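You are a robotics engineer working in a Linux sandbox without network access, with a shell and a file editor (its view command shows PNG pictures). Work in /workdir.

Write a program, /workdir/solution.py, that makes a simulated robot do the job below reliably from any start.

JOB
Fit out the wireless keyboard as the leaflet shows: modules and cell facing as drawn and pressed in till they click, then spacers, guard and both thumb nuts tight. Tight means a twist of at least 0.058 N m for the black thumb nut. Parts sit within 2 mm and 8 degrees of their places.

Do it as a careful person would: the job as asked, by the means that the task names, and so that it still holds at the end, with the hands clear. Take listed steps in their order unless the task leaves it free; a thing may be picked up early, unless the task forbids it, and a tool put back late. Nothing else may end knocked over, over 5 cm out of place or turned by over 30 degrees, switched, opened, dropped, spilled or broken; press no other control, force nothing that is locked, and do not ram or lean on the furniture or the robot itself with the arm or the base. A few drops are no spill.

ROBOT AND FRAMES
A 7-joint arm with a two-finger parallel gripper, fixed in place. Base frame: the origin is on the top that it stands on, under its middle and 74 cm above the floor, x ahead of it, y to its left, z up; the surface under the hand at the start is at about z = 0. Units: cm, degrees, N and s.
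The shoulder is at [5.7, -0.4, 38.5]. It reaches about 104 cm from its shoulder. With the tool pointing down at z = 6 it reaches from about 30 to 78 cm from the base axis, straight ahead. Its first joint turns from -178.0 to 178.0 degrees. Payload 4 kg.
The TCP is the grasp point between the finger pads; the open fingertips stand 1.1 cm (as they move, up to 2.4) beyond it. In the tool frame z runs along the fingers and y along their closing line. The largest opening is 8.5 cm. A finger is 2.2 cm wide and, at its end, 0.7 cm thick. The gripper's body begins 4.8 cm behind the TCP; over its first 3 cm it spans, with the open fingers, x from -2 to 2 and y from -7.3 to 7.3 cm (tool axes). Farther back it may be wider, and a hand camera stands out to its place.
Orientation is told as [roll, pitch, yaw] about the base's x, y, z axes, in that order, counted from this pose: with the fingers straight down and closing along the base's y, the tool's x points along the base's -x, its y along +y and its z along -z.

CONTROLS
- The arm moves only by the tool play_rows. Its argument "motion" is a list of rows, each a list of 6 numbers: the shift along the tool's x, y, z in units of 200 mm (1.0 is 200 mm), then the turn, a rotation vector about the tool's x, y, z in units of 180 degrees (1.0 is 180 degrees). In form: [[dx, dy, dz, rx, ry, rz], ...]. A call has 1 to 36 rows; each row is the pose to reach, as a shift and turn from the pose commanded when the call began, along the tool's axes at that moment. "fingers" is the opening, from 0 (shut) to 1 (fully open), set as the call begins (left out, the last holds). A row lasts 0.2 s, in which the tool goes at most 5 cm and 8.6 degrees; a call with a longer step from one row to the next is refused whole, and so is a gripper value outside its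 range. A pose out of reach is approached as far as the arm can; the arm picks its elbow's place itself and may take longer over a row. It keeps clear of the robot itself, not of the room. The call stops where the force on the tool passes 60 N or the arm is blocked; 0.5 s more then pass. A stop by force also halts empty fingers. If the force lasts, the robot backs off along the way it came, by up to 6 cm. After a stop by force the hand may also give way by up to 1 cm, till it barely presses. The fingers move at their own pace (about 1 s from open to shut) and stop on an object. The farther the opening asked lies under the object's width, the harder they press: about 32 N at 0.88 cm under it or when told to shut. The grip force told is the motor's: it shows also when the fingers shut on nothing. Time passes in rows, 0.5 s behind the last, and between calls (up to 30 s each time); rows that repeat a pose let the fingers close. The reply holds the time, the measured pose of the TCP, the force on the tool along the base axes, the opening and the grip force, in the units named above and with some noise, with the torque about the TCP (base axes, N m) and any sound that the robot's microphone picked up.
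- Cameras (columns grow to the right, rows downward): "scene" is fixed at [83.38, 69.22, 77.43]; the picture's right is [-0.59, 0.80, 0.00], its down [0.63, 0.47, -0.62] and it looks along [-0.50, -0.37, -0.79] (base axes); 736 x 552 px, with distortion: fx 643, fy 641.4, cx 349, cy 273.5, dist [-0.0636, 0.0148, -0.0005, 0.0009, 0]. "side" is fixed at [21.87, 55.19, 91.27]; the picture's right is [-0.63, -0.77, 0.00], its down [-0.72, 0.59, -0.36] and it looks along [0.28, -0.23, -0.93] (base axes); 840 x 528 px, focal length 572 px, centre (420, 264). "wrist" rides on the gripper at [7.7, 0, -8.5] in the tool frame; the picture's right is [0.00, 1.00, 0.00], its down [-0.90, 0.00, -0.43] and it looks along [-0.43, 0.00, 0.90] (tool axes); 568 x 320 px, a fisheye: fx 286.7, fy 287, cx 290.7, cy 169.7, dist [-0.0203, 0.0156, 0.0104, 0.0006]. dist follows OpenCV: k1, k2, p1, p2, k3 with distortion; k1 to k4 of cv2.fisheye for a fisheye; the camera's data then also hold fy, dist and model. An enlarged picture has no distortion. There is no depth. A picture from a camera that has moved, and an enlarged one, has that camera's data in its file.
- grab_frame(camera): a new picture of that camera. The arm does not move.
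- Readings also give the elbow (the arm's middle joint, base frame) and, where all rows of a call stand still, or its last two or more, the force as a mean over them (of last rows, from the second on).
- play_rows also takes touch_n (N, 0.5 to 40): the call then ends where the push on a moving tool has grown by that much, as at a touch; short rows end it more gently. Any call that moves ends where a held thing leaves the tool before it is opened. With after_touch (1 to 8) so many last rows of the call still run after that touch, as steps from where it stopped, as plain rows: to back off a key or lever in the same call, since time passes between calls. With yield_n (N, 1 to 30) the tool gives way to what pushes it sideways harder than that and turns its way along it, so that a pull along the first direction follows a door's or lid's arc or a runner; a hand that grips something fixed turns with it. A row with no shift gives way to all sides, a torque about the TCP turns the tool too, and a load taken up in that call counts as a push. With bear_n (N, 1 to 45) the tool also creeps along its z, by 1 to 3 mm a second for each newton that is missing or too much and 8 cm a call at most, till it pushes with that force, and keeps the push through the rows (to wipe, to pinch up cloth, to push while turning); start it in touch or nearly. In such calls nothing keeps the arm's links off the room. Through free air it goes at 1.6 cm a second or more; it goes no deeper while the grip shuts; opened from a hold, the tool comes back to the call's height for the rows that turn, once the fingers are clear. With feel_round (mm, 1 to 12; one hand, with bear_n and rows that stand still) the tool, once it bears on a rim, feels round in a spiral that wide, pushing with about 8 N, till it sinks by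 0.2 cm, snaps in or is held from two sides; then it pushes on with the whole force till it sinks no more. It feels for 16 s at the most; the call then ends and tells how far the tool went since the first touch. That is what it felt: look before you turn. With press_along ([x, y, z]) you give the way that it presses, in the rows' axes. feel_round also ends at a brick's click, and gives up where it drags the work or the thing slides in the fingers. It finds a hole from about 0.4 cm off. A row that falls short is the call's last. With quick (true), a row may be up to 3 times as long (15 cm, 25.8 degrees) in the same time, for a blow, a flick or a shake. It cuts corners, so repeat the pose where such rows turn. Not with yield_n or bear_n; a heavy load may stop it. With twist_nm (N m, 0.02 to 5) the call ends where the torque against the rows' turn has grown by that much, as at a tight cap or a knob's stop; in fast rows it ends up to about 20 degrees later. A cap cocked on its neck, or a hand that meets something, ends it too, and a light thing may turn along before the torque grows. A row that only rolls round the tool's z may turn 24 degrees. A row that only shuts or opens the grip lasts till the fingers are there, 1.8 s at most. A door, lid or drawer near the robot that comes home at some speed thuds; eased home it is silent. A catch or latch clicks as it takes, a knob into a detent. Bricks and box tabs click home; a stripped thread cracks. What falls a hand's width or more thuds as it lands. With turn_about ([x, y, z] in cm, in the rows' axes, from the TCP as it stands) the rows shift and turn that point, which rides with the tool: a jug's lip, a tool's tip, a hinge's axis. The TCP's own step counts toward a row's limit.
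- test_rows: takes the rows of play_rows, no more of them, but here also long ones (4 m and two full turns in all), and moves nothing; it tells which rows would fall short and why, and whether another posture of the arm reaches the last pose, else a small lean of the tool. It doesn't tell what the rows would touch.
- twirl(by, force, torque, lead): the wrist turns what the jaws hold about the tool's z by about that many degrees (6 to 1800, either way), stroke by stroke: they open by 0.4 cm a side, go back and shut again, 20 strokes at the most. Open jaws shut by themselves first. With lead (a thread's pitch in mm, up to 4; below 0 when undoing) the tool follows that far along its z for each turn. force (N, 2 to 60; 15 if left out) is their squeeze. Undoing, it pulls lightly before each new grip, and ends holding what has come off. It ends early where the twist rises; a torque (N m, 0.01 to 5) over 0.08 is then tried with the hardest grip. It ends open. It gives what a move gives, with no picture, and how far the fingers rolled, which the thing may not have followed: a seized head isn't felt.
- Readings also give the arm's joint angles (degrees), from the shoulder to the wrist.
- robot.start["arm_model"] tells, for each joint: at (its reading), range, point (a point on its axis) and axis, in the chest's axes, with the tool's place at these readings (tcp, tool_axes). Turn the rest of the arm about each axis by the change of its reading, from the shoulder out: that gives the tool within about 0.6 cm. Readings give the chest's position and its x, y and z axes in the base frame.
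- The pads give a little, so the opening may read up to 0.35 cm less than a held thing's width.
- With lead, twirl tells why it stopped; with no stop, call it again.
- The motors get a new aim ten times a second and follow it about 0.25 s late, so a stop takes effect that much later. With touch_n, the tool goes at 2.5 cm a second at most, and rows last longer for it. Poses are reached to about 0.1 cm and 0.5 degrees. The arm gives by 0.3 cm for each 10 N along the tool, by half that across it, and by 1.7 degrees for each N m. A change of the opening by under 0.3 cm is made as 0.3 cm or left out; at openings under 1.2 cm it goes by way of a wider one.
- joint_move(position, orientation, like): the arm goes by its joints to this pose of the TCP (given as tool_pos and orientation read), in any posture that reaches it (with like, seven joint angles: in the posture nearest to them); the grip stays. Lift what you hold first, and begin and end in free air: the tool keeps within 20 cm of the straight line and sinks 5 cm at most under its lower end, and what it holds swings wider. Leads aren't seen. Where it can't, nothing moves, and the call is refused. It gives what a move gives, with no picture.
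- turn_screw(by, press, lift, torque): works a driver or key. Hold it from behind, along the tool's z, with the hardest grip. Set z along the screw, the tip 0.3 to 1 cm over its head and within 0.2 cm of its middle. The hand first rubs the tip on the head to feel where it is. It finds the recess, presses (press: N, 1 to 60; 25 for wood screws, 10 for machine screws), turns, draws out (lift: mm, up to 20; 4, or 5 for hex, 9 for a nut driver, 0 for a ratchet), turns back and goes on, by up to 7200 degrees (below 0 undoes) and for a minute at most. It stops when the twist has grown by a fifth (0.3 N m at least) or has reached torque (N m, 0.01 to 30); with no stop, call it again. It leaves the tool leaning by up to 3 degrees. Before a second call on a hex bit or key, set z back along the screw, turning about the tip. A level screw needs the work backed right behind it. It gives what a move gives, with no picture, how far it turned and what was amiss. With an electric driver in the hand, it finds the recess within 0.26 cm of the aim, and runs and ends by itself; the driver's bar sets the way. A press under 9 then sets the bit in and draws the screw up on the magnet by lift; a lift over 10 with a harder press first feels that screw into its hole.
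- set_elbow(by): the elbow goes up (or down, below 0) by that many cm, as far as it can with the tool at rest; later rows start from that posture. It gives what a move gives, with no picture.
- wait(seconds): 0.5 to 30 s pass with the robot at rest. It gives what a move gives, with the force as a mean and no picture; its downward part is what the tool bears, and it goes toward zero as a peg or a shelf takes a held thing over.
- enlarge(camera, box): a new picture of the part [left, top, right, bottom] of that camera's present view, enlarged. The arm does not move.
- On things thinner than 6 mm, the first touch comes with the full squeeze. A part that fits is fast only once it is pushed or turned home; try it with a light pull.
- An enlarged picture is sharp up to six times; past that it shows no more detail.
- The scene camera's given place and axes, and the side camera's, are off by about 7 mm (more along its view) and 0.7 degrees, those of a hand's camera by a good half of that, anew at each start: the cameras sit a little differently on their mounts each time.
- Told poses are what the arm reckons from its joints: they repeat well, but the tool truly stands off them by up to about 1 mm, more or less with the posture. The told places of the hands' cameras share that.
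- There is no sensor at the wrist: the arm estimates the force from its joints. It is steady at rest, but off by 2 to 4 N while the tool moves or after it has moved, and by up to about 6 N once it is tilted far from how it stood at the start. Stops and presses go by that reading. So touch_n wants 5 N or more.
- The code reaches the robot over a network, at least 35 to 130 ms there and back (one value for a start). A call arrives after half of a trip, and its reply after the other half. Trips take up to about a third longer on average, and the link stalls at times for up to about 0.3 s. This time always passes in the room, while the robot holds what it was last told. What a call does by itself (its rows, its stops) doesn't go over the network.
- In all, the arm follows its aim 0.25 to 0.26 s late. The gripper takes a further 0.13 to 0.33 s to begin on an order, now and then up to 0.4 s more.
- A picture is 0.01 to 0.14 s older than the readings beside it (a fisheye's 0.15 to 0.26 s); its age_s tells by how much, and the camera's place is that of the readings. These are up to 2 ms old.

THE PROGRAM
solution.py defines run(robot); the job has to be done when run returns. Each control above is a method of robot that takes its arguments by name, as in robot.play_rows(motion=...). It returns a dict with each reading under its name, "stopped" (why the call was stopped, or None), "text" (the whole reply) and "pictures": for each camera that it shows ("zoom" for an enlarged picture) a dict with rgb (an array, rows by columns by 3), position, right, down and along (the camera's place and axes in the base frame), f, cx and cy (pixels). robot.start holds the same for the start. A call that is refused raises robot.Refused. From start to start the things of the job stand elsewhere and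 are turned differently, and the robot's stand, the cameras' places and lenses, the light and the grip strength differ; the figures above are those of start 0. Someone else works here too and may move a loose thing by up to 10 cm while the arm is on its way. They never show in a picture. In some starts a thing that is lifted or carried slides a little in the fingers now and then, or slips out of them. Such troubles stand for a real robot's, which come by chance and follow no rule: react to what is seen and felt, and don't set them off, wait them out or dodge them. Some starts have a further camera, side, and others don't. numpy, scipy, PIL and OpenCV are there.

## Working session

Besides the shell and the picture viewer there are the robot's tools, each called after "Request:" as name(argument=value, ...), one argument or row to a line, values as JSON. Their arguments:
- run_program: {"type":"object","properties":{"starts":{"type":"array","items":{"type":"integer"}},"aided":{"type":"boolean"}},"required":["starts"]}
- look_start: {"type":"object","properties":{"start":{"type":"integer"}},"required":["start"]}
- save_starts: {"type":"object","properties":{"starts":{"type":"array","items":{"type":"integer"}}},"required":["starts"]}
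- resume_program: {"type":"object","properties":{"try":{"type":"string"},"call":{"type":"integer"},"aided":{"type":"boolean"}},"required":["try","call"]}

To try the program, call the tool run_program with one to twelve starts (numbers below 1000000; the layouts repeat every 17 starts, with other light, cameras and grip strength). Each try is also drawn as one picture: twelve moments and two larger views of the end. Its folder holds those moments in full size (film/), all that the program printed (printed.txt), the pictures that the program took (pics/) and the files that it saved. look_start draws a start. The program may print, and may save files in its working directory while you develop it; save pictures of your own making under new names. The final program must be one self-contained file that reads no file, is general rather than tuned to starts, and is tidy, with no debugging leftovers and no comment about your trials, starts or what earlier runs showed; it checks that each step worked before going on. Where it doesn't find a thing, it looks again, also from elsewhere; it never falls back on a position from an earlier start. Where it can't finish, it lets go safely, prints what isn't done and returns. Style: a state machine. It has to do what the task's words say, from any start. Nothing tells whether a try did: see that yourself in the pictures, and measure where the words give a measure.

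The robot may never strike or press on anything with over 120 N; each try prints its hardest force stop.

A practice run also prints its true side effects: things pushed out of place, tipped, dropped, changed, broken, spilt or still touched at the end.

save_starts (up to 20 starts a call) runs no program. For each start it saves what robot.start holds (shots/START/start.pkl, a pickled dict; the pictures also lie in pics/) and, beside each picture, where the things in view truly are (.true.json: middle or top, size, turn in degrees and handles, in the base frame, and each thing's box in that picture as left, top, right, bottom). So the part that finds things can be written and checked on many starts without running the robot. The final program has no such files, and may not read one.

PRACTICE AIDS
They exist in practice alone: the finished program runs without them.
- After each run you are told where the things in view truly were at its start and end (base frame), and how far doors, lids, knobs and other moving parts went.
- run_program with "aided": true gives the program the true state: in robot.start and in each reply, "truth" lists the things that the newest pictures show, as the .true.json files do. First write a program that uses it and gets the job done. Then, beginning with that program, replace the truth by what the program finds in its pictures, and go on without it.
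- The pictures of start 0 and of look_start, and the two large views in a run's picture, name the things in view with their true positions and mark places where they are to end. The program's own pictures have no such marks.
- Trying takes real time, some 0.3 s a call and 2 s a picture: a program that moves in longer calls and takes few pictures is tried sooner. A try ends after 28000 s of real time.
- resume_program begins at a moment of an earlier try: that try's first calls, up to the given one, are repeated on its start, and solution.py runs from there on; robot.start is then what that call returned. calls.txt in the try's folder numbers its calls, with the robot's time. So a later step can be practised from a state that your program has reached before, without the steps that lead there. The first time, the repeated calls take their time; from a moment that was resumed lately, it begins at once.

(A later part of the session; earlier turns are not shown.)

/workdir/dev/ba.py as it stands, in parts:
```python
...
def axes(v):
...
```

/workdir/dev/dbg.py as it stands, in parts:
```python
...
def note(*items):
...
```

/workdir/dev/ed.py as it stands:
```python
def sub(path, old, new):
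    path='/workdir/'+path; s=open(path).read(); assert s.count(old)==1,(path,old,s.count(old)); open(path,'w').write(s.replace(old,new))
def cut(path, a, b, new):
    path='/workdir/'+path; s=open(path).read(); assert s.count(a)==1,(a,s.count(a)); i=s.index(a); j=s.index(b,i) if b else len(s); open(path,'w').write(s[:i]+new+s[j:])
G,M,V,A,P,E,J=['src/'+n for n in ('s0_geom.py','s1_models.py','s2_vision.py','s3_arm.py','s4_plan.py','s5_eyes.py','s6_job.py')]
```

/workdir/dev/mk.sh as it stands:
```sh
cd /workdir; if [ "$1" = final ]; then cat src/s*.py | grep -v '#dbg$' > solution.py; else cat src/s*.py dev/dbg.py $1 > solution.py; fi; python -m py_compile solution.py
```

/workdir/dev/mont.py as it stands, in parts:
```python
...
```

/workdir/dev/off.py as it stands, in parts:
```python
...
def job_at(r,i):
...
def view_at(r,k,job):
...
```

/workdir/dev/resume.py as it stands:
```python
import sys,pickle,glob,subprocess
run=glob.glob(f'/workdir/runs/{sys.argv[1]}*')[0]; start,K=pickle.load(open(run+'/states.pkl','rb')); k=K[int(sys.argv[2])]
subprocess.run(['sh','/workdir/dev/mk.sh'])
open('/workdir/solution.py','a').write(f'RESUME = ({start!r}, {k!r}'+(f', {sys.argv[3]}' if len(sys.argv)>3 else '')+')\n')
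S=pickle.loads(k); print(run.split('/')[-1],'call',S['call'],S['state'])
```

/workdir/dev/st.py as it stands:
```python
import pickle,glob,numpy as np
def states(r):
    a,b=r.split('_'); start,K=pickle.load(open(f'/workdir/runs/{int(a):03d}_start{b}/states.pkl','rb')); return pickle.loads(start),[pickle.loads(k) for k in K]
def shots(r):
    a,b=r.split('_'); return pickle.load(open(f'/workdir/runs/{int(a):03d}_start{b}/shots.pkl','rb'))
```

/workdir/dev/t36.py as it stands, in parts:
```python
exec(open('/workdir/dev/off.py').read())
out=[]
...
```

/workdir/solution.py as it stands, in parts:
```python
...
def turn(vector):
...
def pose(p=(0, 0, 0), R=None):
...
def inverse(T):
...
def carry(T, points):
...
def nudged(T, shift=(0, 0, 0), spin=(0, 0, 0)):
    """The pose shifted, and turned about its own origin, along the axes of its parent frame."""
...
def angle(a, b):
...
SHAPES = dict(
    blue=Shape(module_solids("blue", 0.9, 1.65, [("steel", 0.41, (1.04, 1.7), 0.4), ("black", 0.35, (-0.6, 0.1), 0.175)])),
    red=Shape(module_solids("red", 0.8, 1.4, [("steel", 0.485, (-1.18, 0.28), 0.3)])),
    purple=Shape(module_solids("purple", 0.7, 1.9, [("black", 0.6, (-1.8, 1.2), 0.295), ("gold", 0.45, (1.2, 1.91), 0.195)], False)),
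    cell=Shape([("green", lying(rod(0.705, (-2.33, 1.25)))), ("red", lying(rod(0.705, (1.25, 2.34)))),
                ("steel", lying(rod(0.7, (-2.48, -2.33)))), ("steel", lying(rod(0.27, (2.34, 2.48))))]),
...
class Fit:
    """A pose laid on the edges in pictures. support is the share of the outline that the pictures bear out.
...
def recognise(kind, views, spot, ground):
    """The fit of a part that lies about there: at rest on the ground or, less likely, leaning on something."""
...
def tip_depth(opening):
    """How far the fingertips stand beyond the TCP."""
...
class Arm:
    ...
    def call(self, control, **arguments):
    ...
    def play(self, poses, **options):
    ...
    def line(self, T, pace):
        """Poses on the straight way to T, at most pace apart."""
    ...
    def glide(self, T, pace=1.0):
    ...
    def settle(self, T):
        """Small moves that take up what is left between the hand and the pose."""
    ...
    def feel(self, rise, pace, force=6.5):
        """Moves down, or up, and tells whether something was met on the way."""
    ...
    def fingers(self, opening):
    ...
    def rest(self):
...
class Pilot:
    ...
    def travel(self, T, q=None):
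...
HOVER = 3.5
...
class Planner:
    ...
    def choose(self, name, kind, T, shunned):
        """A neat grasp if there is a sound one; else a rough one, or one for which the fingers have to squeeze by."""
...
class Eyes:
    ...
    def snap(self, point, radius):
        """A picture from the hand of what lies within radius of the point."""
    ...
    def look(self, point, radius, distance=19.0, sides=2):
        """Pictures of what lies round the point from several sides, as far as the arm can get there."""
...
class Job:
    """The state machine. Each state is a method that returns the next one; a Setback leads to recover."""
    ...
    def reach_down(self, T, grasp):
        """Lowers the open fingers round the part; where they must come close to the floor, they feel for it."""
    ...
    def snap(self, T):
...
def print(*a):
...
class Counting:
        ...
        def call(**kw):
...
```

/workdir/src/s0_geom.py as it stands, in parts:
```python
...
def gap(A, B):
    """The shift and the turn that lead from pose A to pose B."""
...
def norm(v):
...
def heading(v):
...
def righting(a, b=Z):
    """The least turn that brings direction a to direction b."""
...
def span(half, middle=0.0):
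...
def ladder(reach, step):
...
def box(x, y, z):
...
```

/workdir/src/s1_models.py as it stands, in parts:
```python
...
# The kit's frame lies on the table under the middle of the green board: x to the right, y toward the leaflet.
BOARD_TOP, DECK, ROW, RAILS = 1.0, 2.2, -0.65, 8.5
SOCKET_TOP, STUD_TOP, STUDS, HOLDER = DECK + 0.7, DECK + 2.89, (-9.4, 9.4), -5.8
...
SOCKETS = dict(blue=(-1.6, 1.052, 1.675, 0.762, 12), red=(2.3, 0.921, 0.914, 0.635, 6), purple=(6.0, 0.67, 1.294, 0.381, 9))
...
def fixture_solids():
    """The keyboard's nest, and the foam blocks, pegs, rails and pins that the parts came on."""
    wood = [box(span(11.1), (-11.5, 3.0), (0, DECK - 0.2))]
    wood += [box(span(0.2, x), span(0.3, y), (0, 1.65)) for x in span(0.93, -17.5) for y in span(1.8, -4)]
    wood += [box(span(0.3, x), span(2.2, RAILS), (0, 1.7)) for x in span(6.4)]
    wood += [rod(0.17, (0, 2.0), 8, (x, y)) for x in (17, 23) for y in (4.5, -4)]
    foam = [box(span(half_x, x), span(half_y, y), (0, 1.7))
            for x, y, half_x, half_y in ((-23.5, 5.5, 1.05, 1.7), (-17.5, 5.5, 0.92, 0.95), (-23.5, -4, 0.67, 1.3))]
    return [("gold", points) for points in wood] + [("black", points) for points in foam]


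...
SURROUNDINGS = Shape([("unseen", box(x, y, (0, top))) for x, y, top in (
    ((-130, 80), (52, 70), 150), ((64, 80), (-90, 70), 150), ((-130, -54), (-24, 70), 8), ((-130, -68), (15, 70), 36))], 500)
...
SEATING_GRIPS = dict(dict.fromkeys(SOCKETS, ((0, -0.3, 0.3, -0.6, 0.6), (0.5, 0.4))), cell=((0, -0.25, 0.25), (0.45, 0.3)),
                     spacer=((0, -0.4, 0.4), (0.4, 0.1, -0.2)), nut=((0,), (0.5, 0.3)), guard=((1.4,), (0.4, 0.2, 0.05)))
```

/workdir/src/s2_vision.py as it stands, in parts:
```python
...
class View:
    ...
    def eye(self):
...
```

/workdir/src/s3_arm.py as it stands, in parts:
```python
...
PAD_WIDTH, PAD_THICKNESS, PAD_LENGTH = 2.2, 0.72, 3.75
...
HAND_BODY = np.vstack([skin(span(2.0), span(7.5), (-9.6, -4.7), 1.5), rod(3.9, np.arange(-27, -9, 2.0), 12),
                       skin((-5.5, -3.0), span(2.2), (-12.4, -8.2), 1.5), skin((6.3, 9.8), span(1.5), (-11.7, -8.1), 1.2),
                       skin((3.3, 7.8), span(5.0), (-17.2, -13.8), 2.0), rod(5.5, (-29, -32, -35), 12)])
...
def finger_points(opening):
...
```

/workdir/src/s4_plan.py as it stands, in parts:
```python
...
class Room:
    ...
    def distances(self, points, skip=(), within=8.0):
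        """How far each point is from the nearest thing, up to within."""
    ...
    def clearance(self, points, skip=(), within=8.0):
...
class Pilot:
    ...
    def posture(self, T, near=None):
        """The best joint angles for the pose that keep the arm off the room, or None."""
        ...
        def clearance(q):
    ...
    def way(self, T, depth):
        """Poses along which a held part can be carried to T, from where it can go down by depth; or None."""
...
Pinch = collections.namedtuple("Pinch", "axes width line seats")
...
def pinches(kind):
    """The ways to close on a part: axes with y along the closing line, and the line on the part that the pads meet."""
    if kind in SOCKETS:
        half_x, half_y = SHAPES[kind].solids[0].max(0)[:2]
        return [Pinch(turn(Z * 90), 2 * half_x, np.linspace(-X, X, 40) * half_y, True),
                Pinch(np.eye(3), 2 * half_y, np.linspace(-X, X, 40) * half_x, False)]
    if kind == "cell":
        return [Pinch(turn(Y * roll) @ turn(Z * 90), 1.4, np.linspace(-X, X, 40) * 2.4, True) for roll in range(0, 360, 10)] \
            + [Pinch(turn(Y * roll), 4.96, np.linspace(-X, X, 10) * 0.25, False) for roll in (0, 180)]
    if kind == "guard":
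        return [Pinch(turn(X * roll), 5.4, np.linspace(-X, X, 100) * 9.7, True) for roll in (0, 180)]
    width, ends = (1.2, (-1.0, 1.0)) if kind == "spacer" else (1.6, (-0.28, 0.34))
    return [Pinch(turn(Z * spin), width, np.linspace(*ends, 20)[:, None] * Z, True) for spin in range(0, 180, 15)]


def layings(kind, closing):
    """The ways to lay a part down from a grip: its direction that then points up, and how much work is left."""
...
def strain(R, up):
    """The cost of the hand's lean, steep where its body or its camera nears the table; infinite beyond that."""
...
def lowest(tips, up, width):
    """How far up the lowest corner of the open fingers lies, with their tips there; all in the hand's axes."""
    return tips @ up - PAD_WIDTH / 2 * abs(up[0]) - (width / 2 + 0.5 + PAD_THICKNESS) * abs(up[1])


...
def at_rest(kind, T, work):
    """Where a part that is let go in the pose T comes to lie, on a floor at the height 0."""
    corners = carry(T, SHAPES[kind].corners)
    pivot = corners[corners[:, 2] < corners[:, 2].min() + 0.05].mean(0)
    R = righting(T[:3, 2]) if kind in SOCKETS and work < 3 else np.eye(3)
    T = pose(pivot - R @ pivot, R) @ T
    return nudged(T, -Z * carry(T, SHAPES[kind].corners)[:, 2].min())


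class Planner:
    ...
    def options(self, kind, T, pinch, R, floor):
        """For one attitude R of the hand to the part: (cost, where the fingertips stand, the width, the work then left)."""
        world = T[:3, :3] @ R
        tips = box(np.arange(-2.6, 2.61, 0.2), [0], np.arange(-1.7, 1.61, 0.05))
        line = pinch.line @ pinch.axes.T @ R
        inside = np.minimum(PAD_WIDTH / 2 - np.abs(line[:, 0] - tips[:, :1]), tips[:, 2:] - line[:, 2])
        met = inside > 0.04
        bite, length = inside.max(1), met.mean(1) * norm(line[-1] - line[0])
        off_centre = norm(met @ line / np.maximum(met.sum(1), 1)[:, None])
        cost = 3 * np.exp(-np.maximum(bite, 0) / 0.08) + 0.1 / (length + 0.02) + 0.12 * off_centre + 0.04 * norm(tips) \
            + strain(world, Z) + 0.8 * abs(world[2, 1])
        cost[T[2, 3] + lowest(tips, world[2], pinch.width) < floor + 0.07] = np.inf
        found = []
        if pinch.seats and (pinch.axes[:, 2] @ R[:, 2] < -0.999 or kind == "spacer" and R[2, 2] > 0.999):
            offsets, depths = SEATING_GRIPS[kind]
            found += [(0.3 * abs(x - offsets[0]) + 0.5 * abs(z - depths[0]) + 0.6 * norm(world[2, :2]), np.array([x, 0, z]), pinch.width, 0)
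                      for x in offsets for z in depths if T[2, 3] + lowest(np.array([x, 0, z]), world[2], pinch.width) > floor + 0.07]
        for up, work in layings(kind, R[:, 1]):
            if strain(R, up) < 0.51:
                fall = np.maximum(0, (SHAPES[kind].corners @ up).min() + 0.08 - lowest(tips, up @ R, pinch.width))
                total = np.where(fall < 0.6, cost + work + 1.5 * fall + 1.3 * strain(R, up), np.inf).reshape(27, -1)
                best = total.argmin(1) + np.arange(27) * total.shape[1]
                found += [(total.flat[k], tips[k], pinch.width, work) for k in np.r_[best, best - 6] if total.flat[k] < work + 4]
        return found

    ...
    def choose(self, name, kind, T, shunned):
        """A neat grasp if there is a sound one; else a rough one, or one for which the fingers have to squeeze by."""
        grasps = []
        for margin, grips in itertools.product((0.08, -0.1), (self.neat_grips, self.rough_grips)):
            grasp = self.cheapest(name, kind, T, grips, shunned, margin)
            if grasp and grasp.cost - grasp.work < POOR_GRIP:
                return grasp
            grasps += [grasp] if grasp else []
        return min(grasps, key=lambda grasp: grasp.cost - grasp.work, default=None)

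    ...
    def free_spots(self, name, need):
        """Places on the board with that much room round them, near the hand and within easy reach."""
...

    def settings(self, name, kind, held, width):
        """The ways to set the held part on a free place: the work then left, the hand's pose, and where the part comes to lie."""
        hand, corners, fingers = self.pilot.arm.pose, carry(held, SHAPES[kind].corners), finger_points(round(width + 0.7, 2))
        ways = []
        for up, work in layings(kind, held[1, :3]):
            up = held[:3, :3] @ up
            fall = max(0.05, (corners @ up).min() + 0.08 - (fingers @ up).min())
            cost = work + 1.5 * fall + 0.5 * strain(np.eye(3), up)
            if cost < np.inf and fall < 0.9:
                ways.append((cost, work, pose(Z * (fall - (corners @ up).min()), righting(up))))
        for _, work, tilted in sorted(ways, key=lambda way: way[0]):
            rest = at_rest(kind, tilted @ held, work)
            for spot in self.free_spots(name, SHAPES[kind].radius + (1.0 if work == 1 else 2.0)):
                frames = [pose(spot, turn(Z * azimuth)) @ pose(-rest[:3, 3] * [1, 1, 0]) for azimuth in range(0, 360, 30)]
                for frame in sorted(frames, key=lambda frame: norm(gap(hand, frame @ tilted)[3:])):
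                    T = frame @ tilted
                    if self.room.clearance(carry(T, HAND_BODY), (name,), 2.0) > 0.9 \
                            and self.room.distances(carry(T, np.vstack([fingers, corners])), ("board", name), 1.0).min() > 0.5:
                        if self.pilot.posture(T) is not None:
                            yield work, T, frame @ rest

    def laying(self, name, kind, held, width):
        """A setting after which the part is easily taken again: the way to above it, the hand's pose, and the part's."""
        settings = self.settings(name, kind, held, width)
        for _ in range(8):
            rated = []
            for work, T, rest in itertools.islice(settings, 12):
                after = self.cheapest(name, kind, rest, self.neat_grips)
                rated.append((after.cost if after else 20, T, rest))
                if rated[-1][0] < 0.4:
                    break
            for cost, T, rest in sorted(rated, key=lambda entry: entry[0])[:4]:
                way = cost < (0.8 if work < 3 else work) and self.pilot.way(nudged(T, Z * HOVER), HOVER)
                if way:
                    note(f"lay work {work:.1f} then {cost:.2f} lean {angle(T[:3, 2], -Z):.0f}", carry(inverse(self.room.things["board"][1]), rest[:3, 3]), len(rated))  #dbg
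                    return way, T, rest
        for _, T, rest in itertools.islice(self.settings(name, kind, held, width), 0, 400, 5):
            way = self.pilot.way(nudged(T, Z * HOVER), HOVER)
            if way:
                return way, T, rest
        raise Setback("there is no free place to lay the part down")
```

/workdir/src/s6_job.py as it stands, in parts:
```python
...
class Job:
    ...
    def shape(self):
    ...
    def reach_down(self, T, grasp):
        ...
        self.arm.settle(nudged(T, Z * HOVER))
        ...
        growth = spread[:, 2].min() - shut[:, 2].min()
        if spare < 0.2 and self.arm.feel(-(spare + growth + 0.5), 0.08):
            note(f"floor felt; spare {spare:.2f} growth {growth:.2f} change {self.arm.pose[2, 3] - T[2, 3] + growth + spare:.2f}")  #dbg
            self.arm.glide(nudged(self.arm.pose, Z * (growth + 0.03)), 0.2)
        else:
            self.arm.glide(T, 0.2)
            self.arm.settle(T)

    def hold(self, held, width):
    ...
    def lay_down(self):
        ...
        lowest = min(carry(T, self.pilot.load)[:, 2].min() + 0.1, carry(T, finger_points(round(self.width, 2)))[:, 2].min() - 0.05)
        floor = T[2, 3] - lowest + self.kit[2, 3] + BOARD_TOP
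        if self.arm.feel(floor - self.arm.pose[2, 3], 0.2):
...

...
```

```bash
cd /workdir; cat > dev/x_guard.py <<'E'

def _experiment(self):
    arm=self.arm; G=SHAPES["guard"]; kit=self.kit; T=self.room.things["guard"][1]
    self.room.things["surroundings"]=SURROUNDINGS,kit
    grasp=self.planner.choose("guard","guard",T,[])
    arm.fingers(6.5); self.pilot.travel(nudged(T@grasp.grip,Z*HOVER),grasp.posture)
    self.reach_down(T@grasp.grip,grasp); arm.fingers(0); held=inverse(arm.pose)@T; R0=arm.pose[:3,:3].copy()
    del self.room.things["guard"]
    def put(at,z):
        arm.glide(pose([*arm.pose[:2,3],10],R0),1.0)
        goal=pose(carry(kit,[*at,z]),T[:3,:3])@inverse(held)
        arm.glide(pose([*goal[:2,3],10],R0),2); arm.glide(nudged(goal,Z*2),1); arm.feel(-2,0.1); arm.fingers(6.5); arm.rest(); arm.glide(nudged(arm.pose,Z*HOVER),0.7)
    def pinch(S,method,roll=0):
        R=R0@turn(X*roll); width=5.4
        H=pose(np.r_[(S[:3,3]+R0[:,0]*1.4)[:2],0]-R[:,2]*tip_depth(width),R)
        arm.glide(nudged(H,Z*HOVER),0.7); arm.fingers(6.3); arm.settle(nudged(H,Z*HOVER)); arm.feel(-HOVER+0.6+abs(roll)*0.07,0.25)
        z0=arm.pose[2,3]; hit=arm.feel(-1.5,0.08); z1=arm.pose[2,3]; f1=arm.reply["force"]
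        if method=="raise": arm.glide(nudged(arm.pose,Z*(tip_depth(5.4)-tip_depth(6.3)+0.03)),0.2); arm.fingers(0)
        elif method=="stay": arm.fingers(0)
        elif method=="half": arm.glide(nudged(arm.pose,Z*0.1),0.2); arm.fingers(0)
        else: arm.play([arm.pose]*4,fingers=0.0,bear_n=method)
        a=arm.opening; f=arm.reply["force"]; z2=arm.pose[2,3]; low=arm.pose; b=None
        if a>4:
            arm.play(arm.line(nudged(arm.pose,Z*1.2),0.3)); arm.call("wait",seconds=6); b=arm.opening; self.snap(S); arm.play(arm.line(nudged(low,Z*0.25),0.3))
        print(f"{method} roll {roll}: hit {hit} tip {z1-tip_depth(6.3):.2f} F {f1} shut {a} at tip {z2-tip_depth(5.4):.2f} force {f} grip {arm.reply['grasp_force']} later {b}")
        return a>4 and b>4
    def reopen():
        arm.fingers(6.5); arm.rest(); arm.glide(nudged(arm.pose,Z*HOVER),0.7)
    try:
        put((0,-17.5),0.3); S=pose(carry(kit,[0,-17.5,0.15]),T[:3,:3]); good=None
        for method in ("raise","half","stay",5,10):
            S=Fit(G,S,[self.snap(S)],(20,14,10,6,4,3,2),(0.5,0.5,0.02,0.1,0.1,2)).pose
            if pinch(S,method) and good is None: good=method
            reopen()
        if good is not None:
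            S=Fit(G,S,[self.snap(S)],(20,14,10,6,4,3,2),(0.5,0.5,0.02,0.1,0.1,2)).pose
            pinch(S,good); held=inverse(arm.pose)@S; put((-22,-12.2),1.2)
            for method in ("raise","half","stay",5):
                spot=carry(kit,[-22,-12.2,1]); here=arm.pose; q=arm.joints
                fit=recognise("guard",self.eyes.look(spot,14,29,3),spot,0); S=fit.pose; print(f"tilt {angle(S[:3,2]*np.sign(S[2,2]),Z):.1f} credit {fit.credit:.1f} {carry(inverse(kit),S[:3,3])}")
                self.pilot.travel(here,q)
                pinch(S,method); reopen()
    except Setback as e: print("setback",e)
Job.pick=_experiment
E
python dev/resume.py 041_start104 65; cat dev/x_guard.py >> solution.py
```

```text
041_start104 call 449 pick
```

Request:
resume_program(
  try="041_start104",
  call=449,
)

```text
start 104: the program ran to its end; ended at 957 s after 98 calls; force stops 0; side effects: none; picture: runs/044_start104/film.png
truly, at the start (base frame, cm): clear guard plate middle [49.3, 14.4, 1.9], turned 45.0 degrees; brass spacer middle [56.1, 28.6, 0.5], turned 21.0 degrees; brass spacer middle [80.4, 17.6, 2.0], turned 76.0 degrees; blue controller module middle [38.3, -6.3, 1.6], turned 161.0 degrees; red radio module middle [52.7, -13.8, 0.6], turned 138.0 degrees; purple display module middle [44.6, -6.9, 1.6], turned 55.0 degrees; green cell middle [45.8, -0.8, 1.7], turned -146.0 degrees; black thumb nut middle [67.2, 31.1, 1.7], turned -34.0 degrees; black thumb nut middle [69.8, 25.0, 1.7], turned -58.0 degrees; leaflet middle [37.0, 27.3, 13.3], turned 43.0 degrees
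truly, at the end (base frame, cm): clear guard plate middle [69.5, -5.4, 0.2], turned 44.0 degrees; brass spacer middle [62.3, 14.6, 3.2], turned 165.0 degrees; brass spacer middle [49.1, 1.3, 3.2], turned 45.0 degrees; blue controller module middle [54.6, 6.8, 3.0], turned 45.0 degrees; red radio module middle [57.4, 9.5, 2.9], turned 45.0 degrees; purple display module middle [60.0, 12.2, 2.9], turned 45.0 degrees; green cell middle [51.6, 3.8, 3.1], turned 45.0 degrees; black thumb nut middle [67.2, 31.1, 1.7], turned -34.0 degrees; black thumb nut middle [69.8, 25.0, 1.7], turned -58.0 degrees; wireless keyboard middle [58.3, 5.4, 3.0], turned 45.0 degrees; green kit board middle [55.3, 8.4, 1.0], turned 45.0 degrees; leaflet middle [37.0, 27.3, 13.3], turned 43.0 degrees
raise roll 0: hit True tip 0.10 F [-0.8, 0.3, 0.7] shut 5.39 at tip 0.03 force [-2.6, -2.4, -0.9] grip 31.8 later 5.39
half roll 0: hit True tip 0.06 F [0.1, -0.2, 0.3] shut 5.39 at tip 0.01 force [-1.8, 0.8, 0.0] grip 31.6 later 5.39
stay roll 0: hit True tip 0.01 F [-1.0, -1.1, 3.3] shut 5.39 at tip 0.03 force [-2.4, -0.6, 3.9] grip 31.5 later 5.39
5 roll 0: hit True tip 0.01 F [-1.5, -0.3, 0.3] shut 5.39 at tip 0.02 force [-2.3, 0.1, 5.2] grip 32.0 later 5.39
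10 roll 0: hit True tip 0.11 F [-0.9, -0.6, 3.2] shut 5.39 at tip 0.04 force [-5.4, 1.7, 8.9] grip 32.0 later 5.39
raise roll 0: hit True tip 0.04 F [-2.5, -0.6, 2.3] shut 0.0 at tip 0.68 force [-1.7, 0.8, 0.4] grip 23.3 later None
setback stopped in row 3: the held thing left the tool; the commanded pose is now the measured one
```

```bash
cd /workdir; python - <<'E'
s=open('dev/x_guard.py').read()
i=s.index('    try:\n        put((0,-17.5)'); j=s.index('    except Setback')
s=s[:i]+'''    try:
        at=(-22,-13.0); put(at,1.2)
        for method,roll in (("stay",0),("stay",0),("stay",0),("stay",0),("stay",0),("stay",0)):
            spot=carry(kit,[*at,0.8]); here=arm.pose; q=arm.joints
            fit=recognise("guard",self.eyes.look(spot,14,29,3),spot,0); S=fit.pose; print(f"tilt {angle(S[:3,2]*np.sign(S[2,2]),Z):.1f} credit {fit.credit:.1f} {carry(inverse(kit),S[:3,3])}")
            self.pilot.travel(here,q)
            if not pinch(S,method,roll): break
            arm.glide(nudged(arm.pose,kit[:3,1]*0.3+Z*0.15),0.2)
            at=(at[0],at[1]+0.3); reopen()
'''+s[j:]
s=s.replace("H=pose(np.r_[(S[:3,3]+R0[:,0]*1.4)[:2],0]","H=pose(np.r_[(S[:3,3]+R0[:,0]*1.4)[:2],0]")
open('dev/x_guard.py','w').write(s)
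E
python dev/resume.py 041_start104 65; cat dev/x_guard.py >> solution.py
```

```text
041_start104 call 449 pick
```

Request:
resume_program(
  try="041_start104",
  call=449,
)

```text
start 104: the program ran to its end; ended at 837 s after 28 calls; force stops 0; side effects: none; picture: runs/045_start104/film.png
truly, at the start (base frame, cm): clear guard plate middle [49.3, 14.4, 1.9], turned 45.0 degrees; brass spacer middle [56.1, 28.6, 0.5], turned 21.0 degrees; brass spacer middle [80.4, 17.6, 2.0], turned 76.0 degrees; blue controller module middle [38.3, -6.3, 1.6], turned 161.0 degrees; red radio module middle [52.7, -13.8, 0.6], turned 138.0 degrees; purple display module middle [44.6, -6.9, 1.6], turned 55.0 degrees; green cell middle [45.8, -0.8, 1.7], turned -146.0 degrees; black thumb nut middle [67.2, 31.1, 1.7], turned -34.0 degrees; black thumb nut middle [69.8, 25.0, 1.7], turned -58.0 degrees; leaflet middle [37.0, 27.3, 13.3], turned 43.0 degrees
truly, at the end (base frame, cm): clear guard plate middle [50.5, -18.0, 0.2], turned 40.0 degrees; brass spacer middle [62.3, 14.6, 3.2], turned 165.0 degrees; brass spacer middle [49.1, 1.3, 3.2], turned 45.0 degrees; blue controller module middle [54.6, 6.8, 3.0], turned 45.0 degrees; red radio module middle [57.4, 9.5, 2.9], turned 45.0 degrees; purple display module middle [60.0, 12.2, 2.9], turned 45.0 degrees; green cell middle [51.6, 3.8, 3.1], turned 45.0 degrees; black thumb nut middle [67.2, 31.1, 1.7], turned -34.0 degrees; black thumb nut middle [69.8, 25.0, 1.7], turned -58.0 degrees; wireless keyboard middle [58.3, 5.4, 3.0], turned 45.0 degrees; green kit board middle [55.3, 8.4, 1.0], turned 45.0 degrees; green cable middle [19.6, -45.7, 0.3]; leaflet middle [37.0, 27.3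, 13.3], turned 43.0 degrees
tilt 13.6 credit 25.4 [-21.95 -13.09   0.72]
stay roll 0: hit True tip 0.99 F [-2.6, -1.8, 0.9] shut 0.0 at tip 0.75 force [-1.9, -1.4, 0.6] grip 24.8 later None
```

```bash
cd /workdir; cp dev/x_guard.py dev/x_guard_flat.py; cat > dev/x_guard.py <<'E'

def _experiment(self):
    arm=self.arm; T=self.room.things["guard"][1]
    grasp=self.planner.choose("guard","guard",T,[])
    arm.fingers(6.5); self.pilot.travel(nudged(T@grasp.grip,Z*HOVER),grasp.posture)
    R0=(T@grasp.grip)[:3,:3]
    try:
      for roll,bite,under in [(0,0.2,0.3),(0,0.15,0.3),(0,0.1,0.3),(0,0.05,0.3),(0,0.15,0.15),(0,0.1,0.15),(0,0.15,0.6),(0,0.1,0.6),(10,0.3,0.3),(10,0.15,0.3),(20,0.3,0.3),(20,0.15,0.3),(-10,0.1,0.3),(30,0.3,0.3)]:
        T=Fit(SHAPES["guard"],T,[self.snap(T)],(20,14,10,6,4,3,2),(0.5,0.5,0.02,0.1,0.1,2)).pose
        R=R0@turn(X*roll); s,c=abs(np.sin(np.radians(roll))),np.cos(np.radians(roll)); width=5.4*c+0.3*s
        H=pose(T[:3,3]+R@np.array([1.4,0,2.7*s-0.15*c+bite-tip_depth(width)]),R)
        arm.glide(nudged(H,Z*HOVER),0.7); arm.fingers(width+0.8+2*s); arm.settle(nudged(H,Z*HOVER)); hit=arm.feel(0.15-HOVER,0.25); arm.glide(H,0.2); arm.settle(H)
        arm.fingers(width-under); a=arm.opening; f=arm.reply["force"]; g=arm.reply['grasp_force']
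        arm.play(arm.line(nudged(arm.pose,Z*0.8),0.3)); st=arm.stopped; arm.call("wait",seconds=6); b=arm.opening; g2=arm.reply['grasp_force']; self.snap(T); arm.play(arm.line(H,0.3))
        print(f"roll {roll} bite {bite} under {under} width {width:.2f}: hit {hit} shut {a} force {f} grip {g} later {b} {g2} {st}")
        arm.fingers(7.5); arm.rest(); arm.play(arm.line(nudged(arm.pose,Z*HOVER),0.7)); arm.glide(nudged(T@grasp.grip,Z*HOVER))
    except Setback as e: print("setback",e)
Job.pick=_experiment
E
python dev/resume.py 041_start104 65; cat dev/x_guard.py >> solution.py
```

```text
041_start104 call 449 pick
```

Request:
resume_program(
  try="041_start104",
  call=449,
)

```text
start 104: the program ran to its end; ended at 1172 s after 239 calls; force stops 0; side effects: bay board is still touched; wb radio is still touched; picture: runs/046_start104/film.png
truly, at the start (base frame, cm): clear guard plate middle [49.3, 14.4, 1.9], turned 45.0 degrees; brass spacer middle [56.1, 28.6, 0.5], turned 21.0 degrees; brass spacer middle [80.4, 17.6, 2.0], turned 76.0 degrees; blue controller module middle [38.3, -6.3, 1.6], turned 161.0 degrees; red radio module middle [52.7, -13.8, 0.6], turned 138.0 degrees; purple display module middle [44.6, -6.9, 1.6], turned 55.0 degrees; green cell middle [45.8, -0.8, 1.7], turned -146.0 degrees; black thumb nut middle [67.2, 31.1, 1.7], turned -34.0 degrees; black thumb nut middle [69.8, 25.0, 1.7], turned -58.0 degrees; leaflet middle [37.0, 27.3, 13.3], turned 43.0 degrees
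truly, at the end (base frame, cm): clear guard plate middle [46.1, 16.8, 1.2], turned 45.0 degrees; brass spacer middle [62.3, 14.6, 3.2], turned 165.0 degrees; brass spacer middle [49.1, 1.3, 3.2], turned 45.0 degrees; blue controller module middle [54.6, 6.9, 3.0], turned 45.0 degrees; red radio module middle [57.4, 9.6, 2.9], turned 46.0 degrees; purple display module middle [60.0, 12.2, 2.9], turned 45.0 degrees; green cell middle [51.6, 3.9, 3.1], turned 45.0 degrees; black thumb nut middle [67.2, 31.1, 1.7], turned -34.0 degrees; black thumb nut middle [69.7, 25.0, 1.7], turned -58.0 degrees; green kit board middle [55.3, 8.4, 1.0], turned 45.0 degrees; wireless keyboard middle [58.3, 5.4, 3.0], turned 45.0 degrees; leaflet middle [37.0, 27.3, 13.3], turned 43.0 degrees
roll 0 bite 0.2 under 0.3 width 5.40: hit False shut 5.11 force [-0.7, 0.3, 2.3] grip 0.8 later 5.11 0.0 None
roll 0 bite 0.15 under 0.3 width 5.40: hit False shut 5.14 force [0.6, -2.6, 4.1] grip 0.8 later 5.11 0.0 None
roll 0 bite 0.1 under 0.3 width 5.40: hit False shut 5.11 force [-1.0, -0.3, 0.4] grip 0.4 later 5.11 0.0 None
roll 0 bite 0.05 under 0.3 width 5.40: hit False shut 5.14 force [-1.7, 0.6, 0.6] grip 0.1 later 5.14 0.0 None
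roll 0 bite 0.15 under 0.15 width 5.40: hit False shut 5.28 force [-0.8, 0.7, 2.8] grip 0.4 later 5.25 0.1 None
roll 0 bite 0.1 under 0.15 width 5.40: hit False shut 5.28 force [0.6, 0.6, 3.0] grip 0.5 later 5.28 0.1 None
roll 0 bite 0.15 under 0.6 width 5.40: hit False shut 5.0 force [-1.8, 1.8, 1.0] grip 0.2 later 5.0 0.1 None
roll 0 bite 0.1 under 0.6 width 5.40: hit False shut 4.83 force [-2.2, -0.7, 1.5] grip 1.3 later 4.79 0.0 None
roll 10 bite 0.3 under 0.3 width 5.37: hit False shut 5.32 force [5.5, -7.8, 18.5] grip 8.0 later 5.25 5.3 None
roll 10 bite 0.15 under 0.3 width 5.37: hit False shut 5.14 force [-1.9, -3.1, 2.1] grip 2.0 later 5.14 0.9 None
roll 20 bite 0.3 under 0.3 width 5.18: hit True shut 5.39 force [15.1, -19.1, 17.5] grip 13.7 later 5.11 9.1 None
roll 20 bite 0.15 under 0.3 width 5.18: hit True shut 5.14 force [0.6, -0.8, 4.7] grip 2.6 later 5.0 0.0 None
roll -10 bite 0.1 under 0.3 width 5.37: hit False shut 5.25 force [-8.0, 2.1, 9.2] grip 4.2 later 5.11 0.5 None
setback the hand did not arrive
```

```bash
cd /workdir; cat > dev/t37.py <<'E'
exec(open('/workdir/dev/off.py').read())
job=job_at('41_102',65); views=[view_at('41_102',p,job)[0] for p in (91,92,108)]
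T=recognise('guard',views,np.array([45,30,2.5]),1).pose; L=inverse(job.kit)@T; print(L); print(carry(L,box(span(10.2),span(2.7),[0])))
for i in (16,24):
    job=job_at('42_102',i); L=inverse(job.kit)@job.room.things['guard'][1]; print(i,angle(L[:3,2],Z),'\n',carry(L,box(span(10.2),span(2.7),[0])))
E
python dev/t37.py; grep -h "grasp width" runs/03[67]_*/log.txt runs/041_*/log.txt | awk '{c=$11-$9; printf "%.1f\n", c}' | sort -n | uniq -c | tr '\n' ';'; echo; grep -h "floor felt" runs/03[67]_*/log.txt runs/041_*/log.txt | wc -l;  sed -n '/== \[60\]/,/== \[64\]/p' runs/041_start102/trace.txt | cut -c1-260; python dev/pics.py 41_102:89-92 4 450
```

```text
[[-0.99  0.12 -0.09 -0.15]
 [ 0.14  0.93 -0.34  4.55]
 [ 0.04 -0.35 -0.94  2.58]
 [ 0.    0.    0.    1.  ]]
[[  9.63   0.63   3.13]
 [ 10.25   5.65   1.23]
 [-10.56   3.45   3.93]
 [ -9.94   8.47   2.03]]
16 16.83902880504124 
 [[ 9.5   1.49  2.74]
 [12.23  5.88  1.18]
 [26.81 -9.3   2.74]
 [29.54 -4.91  1.17]]
24 6.928349158764128 
 [[32.46 -0.43  1.59]
 [29.98 -5.19  1.  ]
 [14.33  8.88  2.67]
 [11.85  4.12  2.08]]
    178 0.0;     42 0.1;     17 0.2;     11 0.3;      8 0.4;     11 0.5;      6 0.6;      1 0.7;      1 0.9;      2 1.0;      1 1.1;      2 1.2;      3 1.3;      1 1.4;      2 1.5;      6 1.7;      2 1.8;      1 1.9;      5 2.0;      1 2.2;      2 3.1;
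39
== [60] bring
418 t=722.1 play_rows 6 [-0.   -9.13 -3.39 -0.11  0.16  0.02] {} -> [46.5, 33.78, 10.41] [0.1, -0.3, 179.7] F[-2.0, -0.4, -0.3] M[0.12, -0.37, -0.02] o=4.91  
== [61] line_up
419 t=723.3 wait 0  {'seconds': 0.5} -> [46.5, 33.78, 10.42] [0.0, -0.3, 179.7] F[-1.9, -0.3, -0.2] M[0.11, -0.36, -0.02] o=0.0  
== [62] recover
== [63] locate
420 t=724.0 joint_move 0  {} -> [46.5, 33.78, 10.42] [0.0, -0.3, 179.7] F[-1.9, -0.3, -0.2] M[0.11, -0.36, -0.02] o=0.0 the held thing left the tool; the commanded pose is now the measured one 
== [64] recover
```

View /workdir/v/a.png

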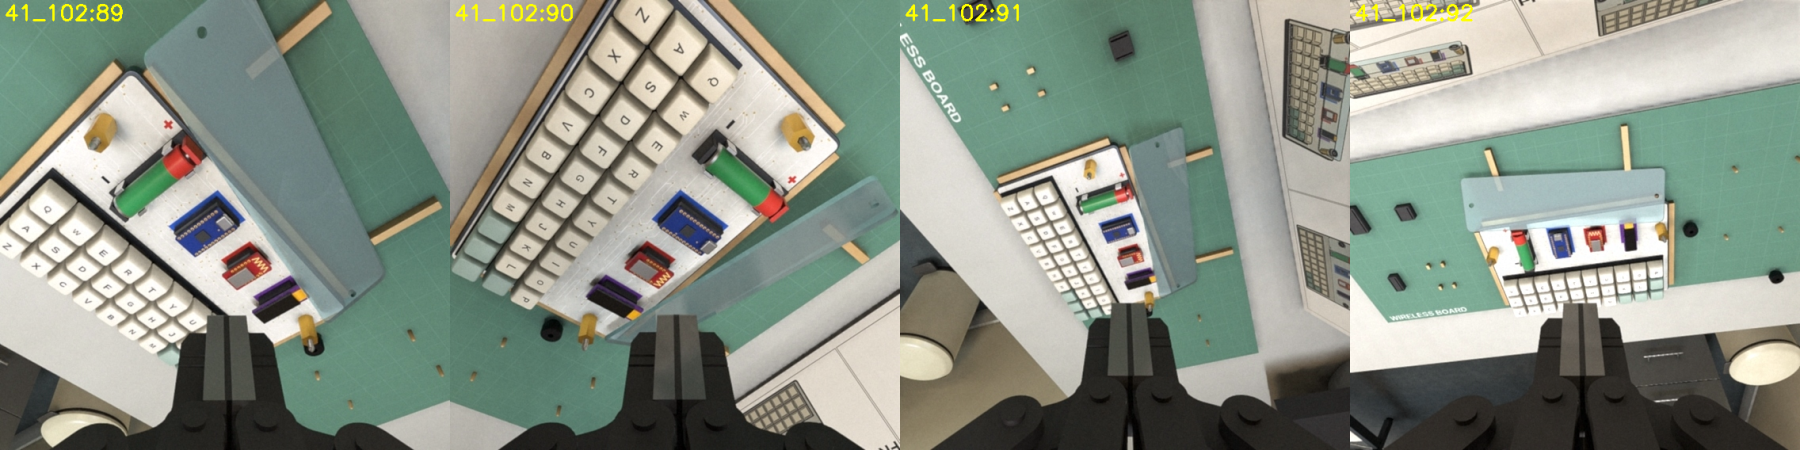

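```bash
cd /workdir; cat > /tmp/e.py <<'E'
exec(open('/workdir/dev/ed.py').read())
sub(M,'''guard=((1.4,), (0.4, 0.2, 0.05)))''','''guard=((1.4, 2.5, 3.6, 4.7), (0.4, 0.25, 0.17)))''')
sub(M,'''BOARD_TOP, DECK, ROW, RAILS = 1.0, 2.2, -0.65, 8.5''','''BOARD_TOP, DECK, ROW, RAILS, RAIL_TOP = 1.0, 2.2, -0.65, 8.5, 1.7''')
sub(M,'''span(2.2, RAILS), (0, 1.7))''','''span(2.2, RAILS), (0, RAIL_TOP))''')
sub(P,'''        return [Pinch(turn(X * roll), 5.4, np.linspace(-X, X, 100) * 9.7, True) for roll in (0, 180)]''',
'''        across = {roll: turn(X * roll) @ [0, 2.7, 0] for roll in range(-30, 31, 5)}
        return [Pinch(turn(X * (roll + flip)), 2 * y + abs(z) / 9, np.linspace(-X, X, 100) * 9.7 - Z * (abs(z) + 0.08), roll == 0)
                for roll, (_, y, z) in across.items() for flip in (0, 180)]''')
sub(P,'''    """How far up the lowest corner of the open fingers lies, with their tips there; all in the hand's axes."""
    return tips @ up - PAD_WIDTH / 2 * abs(up[0]) - (width / 2 + 0.5 + PAD_THICKNESS) * abs(up[1])''',
'''    """How far up the lowest corner of the open fingers lies, if their tips stand there once shut; all in the hand's axes."""
    drawn_back = min(0.1, tip_depth(width) - tip_depth(width + 0.6))
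    return (tips - Z * drawn_back) @ up - PAD_WIDTH / 2 * abs(up[0]) - (width / 2 + 0.5 + PAD_THICKNESS) * abs(up[1])''')
sub(P,'''        tips = box(np.arange(-2.6, 2.61, 0.2), [0], np.arange(-1.7, 1.61, 0.05))''','''        tips = box(ladder(2.61, 0.2) * SHAPES[kind].bulk, [0], ladder(1.81, 0.05))''')
sub(P,'''        for margin, grips in itertools.product((0.08, -0.1), (self.neat_grips, self.rough_grips)):''',
'''        for margin, grips in itertools.product((0.08, -0.1), [self.neat_grips] + [self.rough_grips] * (kind != "guard")):''')
cut(P,'''    def settings(self, name''','''    def laying(self''','''    def berths(self, name, kind, rest, room):
        """The frames to which the pose rest may be moved: on the rails for the guard, else on free places of the board."""
        board, centred = self.room.things["board"][1], pose(-rest[:3, 3] * [1, 1, 0])
        if kind == "guard":
            return [[board @ pose([0, RAILS, RAIL_TOP], turn(Z * (azimuth - heading(rest[:3, 0])))) @ centred for azimuth in (0, 180)]]
        return [[pose(spot, turn(Z * azimuth)) @ centred for azimuth in range(0, 360, 30)]
                for spot in self.free_spots(name, SHAPES[kind].radius + room)]

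    def settings(self, name, kind, held, width):
        """The ways to set the held part on a free place: the work then left, the hand's pose, and where the part comes to lie."""
        hand, corners, fingers = self.pilot.arm.pose, carry(held, SHAPES[kind].corners), finger_points(round(width + 0.7, 2))
        ways = []
        for up, work in layings(kind, held[1, :3]):
            up = held[:3, :3] @ up
            fall = max(0.05, (corners @ up).min() + 0.08 - (fingers @ up).min())
            cost = work + 1.5 * fall + 0.5 * strain(np.eye(3), up)
            if cost < np.inf and fall < 0.9:
                ways.append((cost, work, pose(Z * (fall - (corners @ up).min()), righting(up))))
        for _, work, tilted in sorted(ways, key=lambda way: way[0]):
            rest = at_rest(kind, tilted @ held, work)
            for frames in self.berths(name, kind, rest, 1.0 if work == 1 else 2.0):
                for frame in sorted(frames, key=lambda frame: norm(gap(hand, frame @ tilted)[3:])):
                    T = frame @ tilted
                    if self.room.clearance(carry(T, HAND_BODY), (name,), 2.0) > 0.9 and self.room.distances(
                            carry(T, np.vstack([fingers, corners])), ("board", name), 1.0).min() > (0.05 if kind == "guard" else 0.5):
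                        if self.pilot.posture(T) is not None:
                            yield work, T, frame @ rest

''')
sub(P,'''    R = righting(T[:3, 2]) if kind in SOCKETS and work < 3 else np.eye(3)''','''    R = righting(T[:3, 2] * np.sign(T[2, 2])) if kind in (*SOCKETS, "guard") and work < 3 else np.eye(3)''')
sub(J,'''        floor = T[2, 3] - lowest + self.kit[2, 3] + BOARD_TOP''','''        floor = T[2, 3] - lowest + carry(rest, self.shape.corners)[:, 2].min()''')
sub(J,'''            note(f"floor felt; spare {spare:.2f} growth {growth:.2f} change {self.arm.pose[2, 3] - T[2, 3] + growth + spare:.2f}")  #dbg
            self.arm.glide(nudged(self.arm.pose, Z * (growth + 0.03)), 0.2)
        else:
            self.arm.glide(T, 0.2)
            self.arm.settle(T)
''','''            note(f"floor felt; spare {spare:.2f} growth {growth:.2f} change {self.arm.pose[2, 3] - T[2, 3] + growth + spare:.2f}")  #dbg
            return
        self.arm.glide(T, 0.2)
        self.arm.settle(T)
''')
E
python /tmp/e.py; grep -h "floor felt" runs/03[67]_*/log.txt runs/041_*/log.txt | awk '{print $4,$6,$8}' | tr '\n' ';'
```

```text
0.11 0.03 0.06;0.09 0.02 0.02;0.09 0.12 0.02;0.09 0.02 0.05;0.09 0.02 -0.01;0.09 0.11 0.01;0.08 0.02 -0.03;0.08 0.03 -0.01;0.16 -0.04 -0.05;0.11 0.03 -0.01;0.08 0.03 0.02;0.16 -0.05 -0.06;0.19 0.03 -0.01;0.08 0.14 0.01;0.06 0.03 -0.02;0.07 0.03 -0.05;0.10 0.04 0.04;0.09 0.03 0.00;0.17 -0.05 -0.00;0.18 -0.04 -0.03;0.08 0.02 -0.06;0.10 0.17 0.02;0.09 0.02 -0.01;0.08 0.11 -0.02;0.08 0.03 -0.03;0.17 -0.04 -0.10;0.09 0.03 -0.02;-0.04 0.13 -0.08;0.10 0.04 0.01;0.04 0.04 -0.01;0.08 0.14 -0.01;0.09 0.05 0.02;0.10 0.03 -0.03;0.11 0.03 0.05;0.12 0.04 0.02;0.08 0.03 -0.01;0.09 0.09 -0.02;0.09 0.02 -0.01;0.09 0.03 -0.01;
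```

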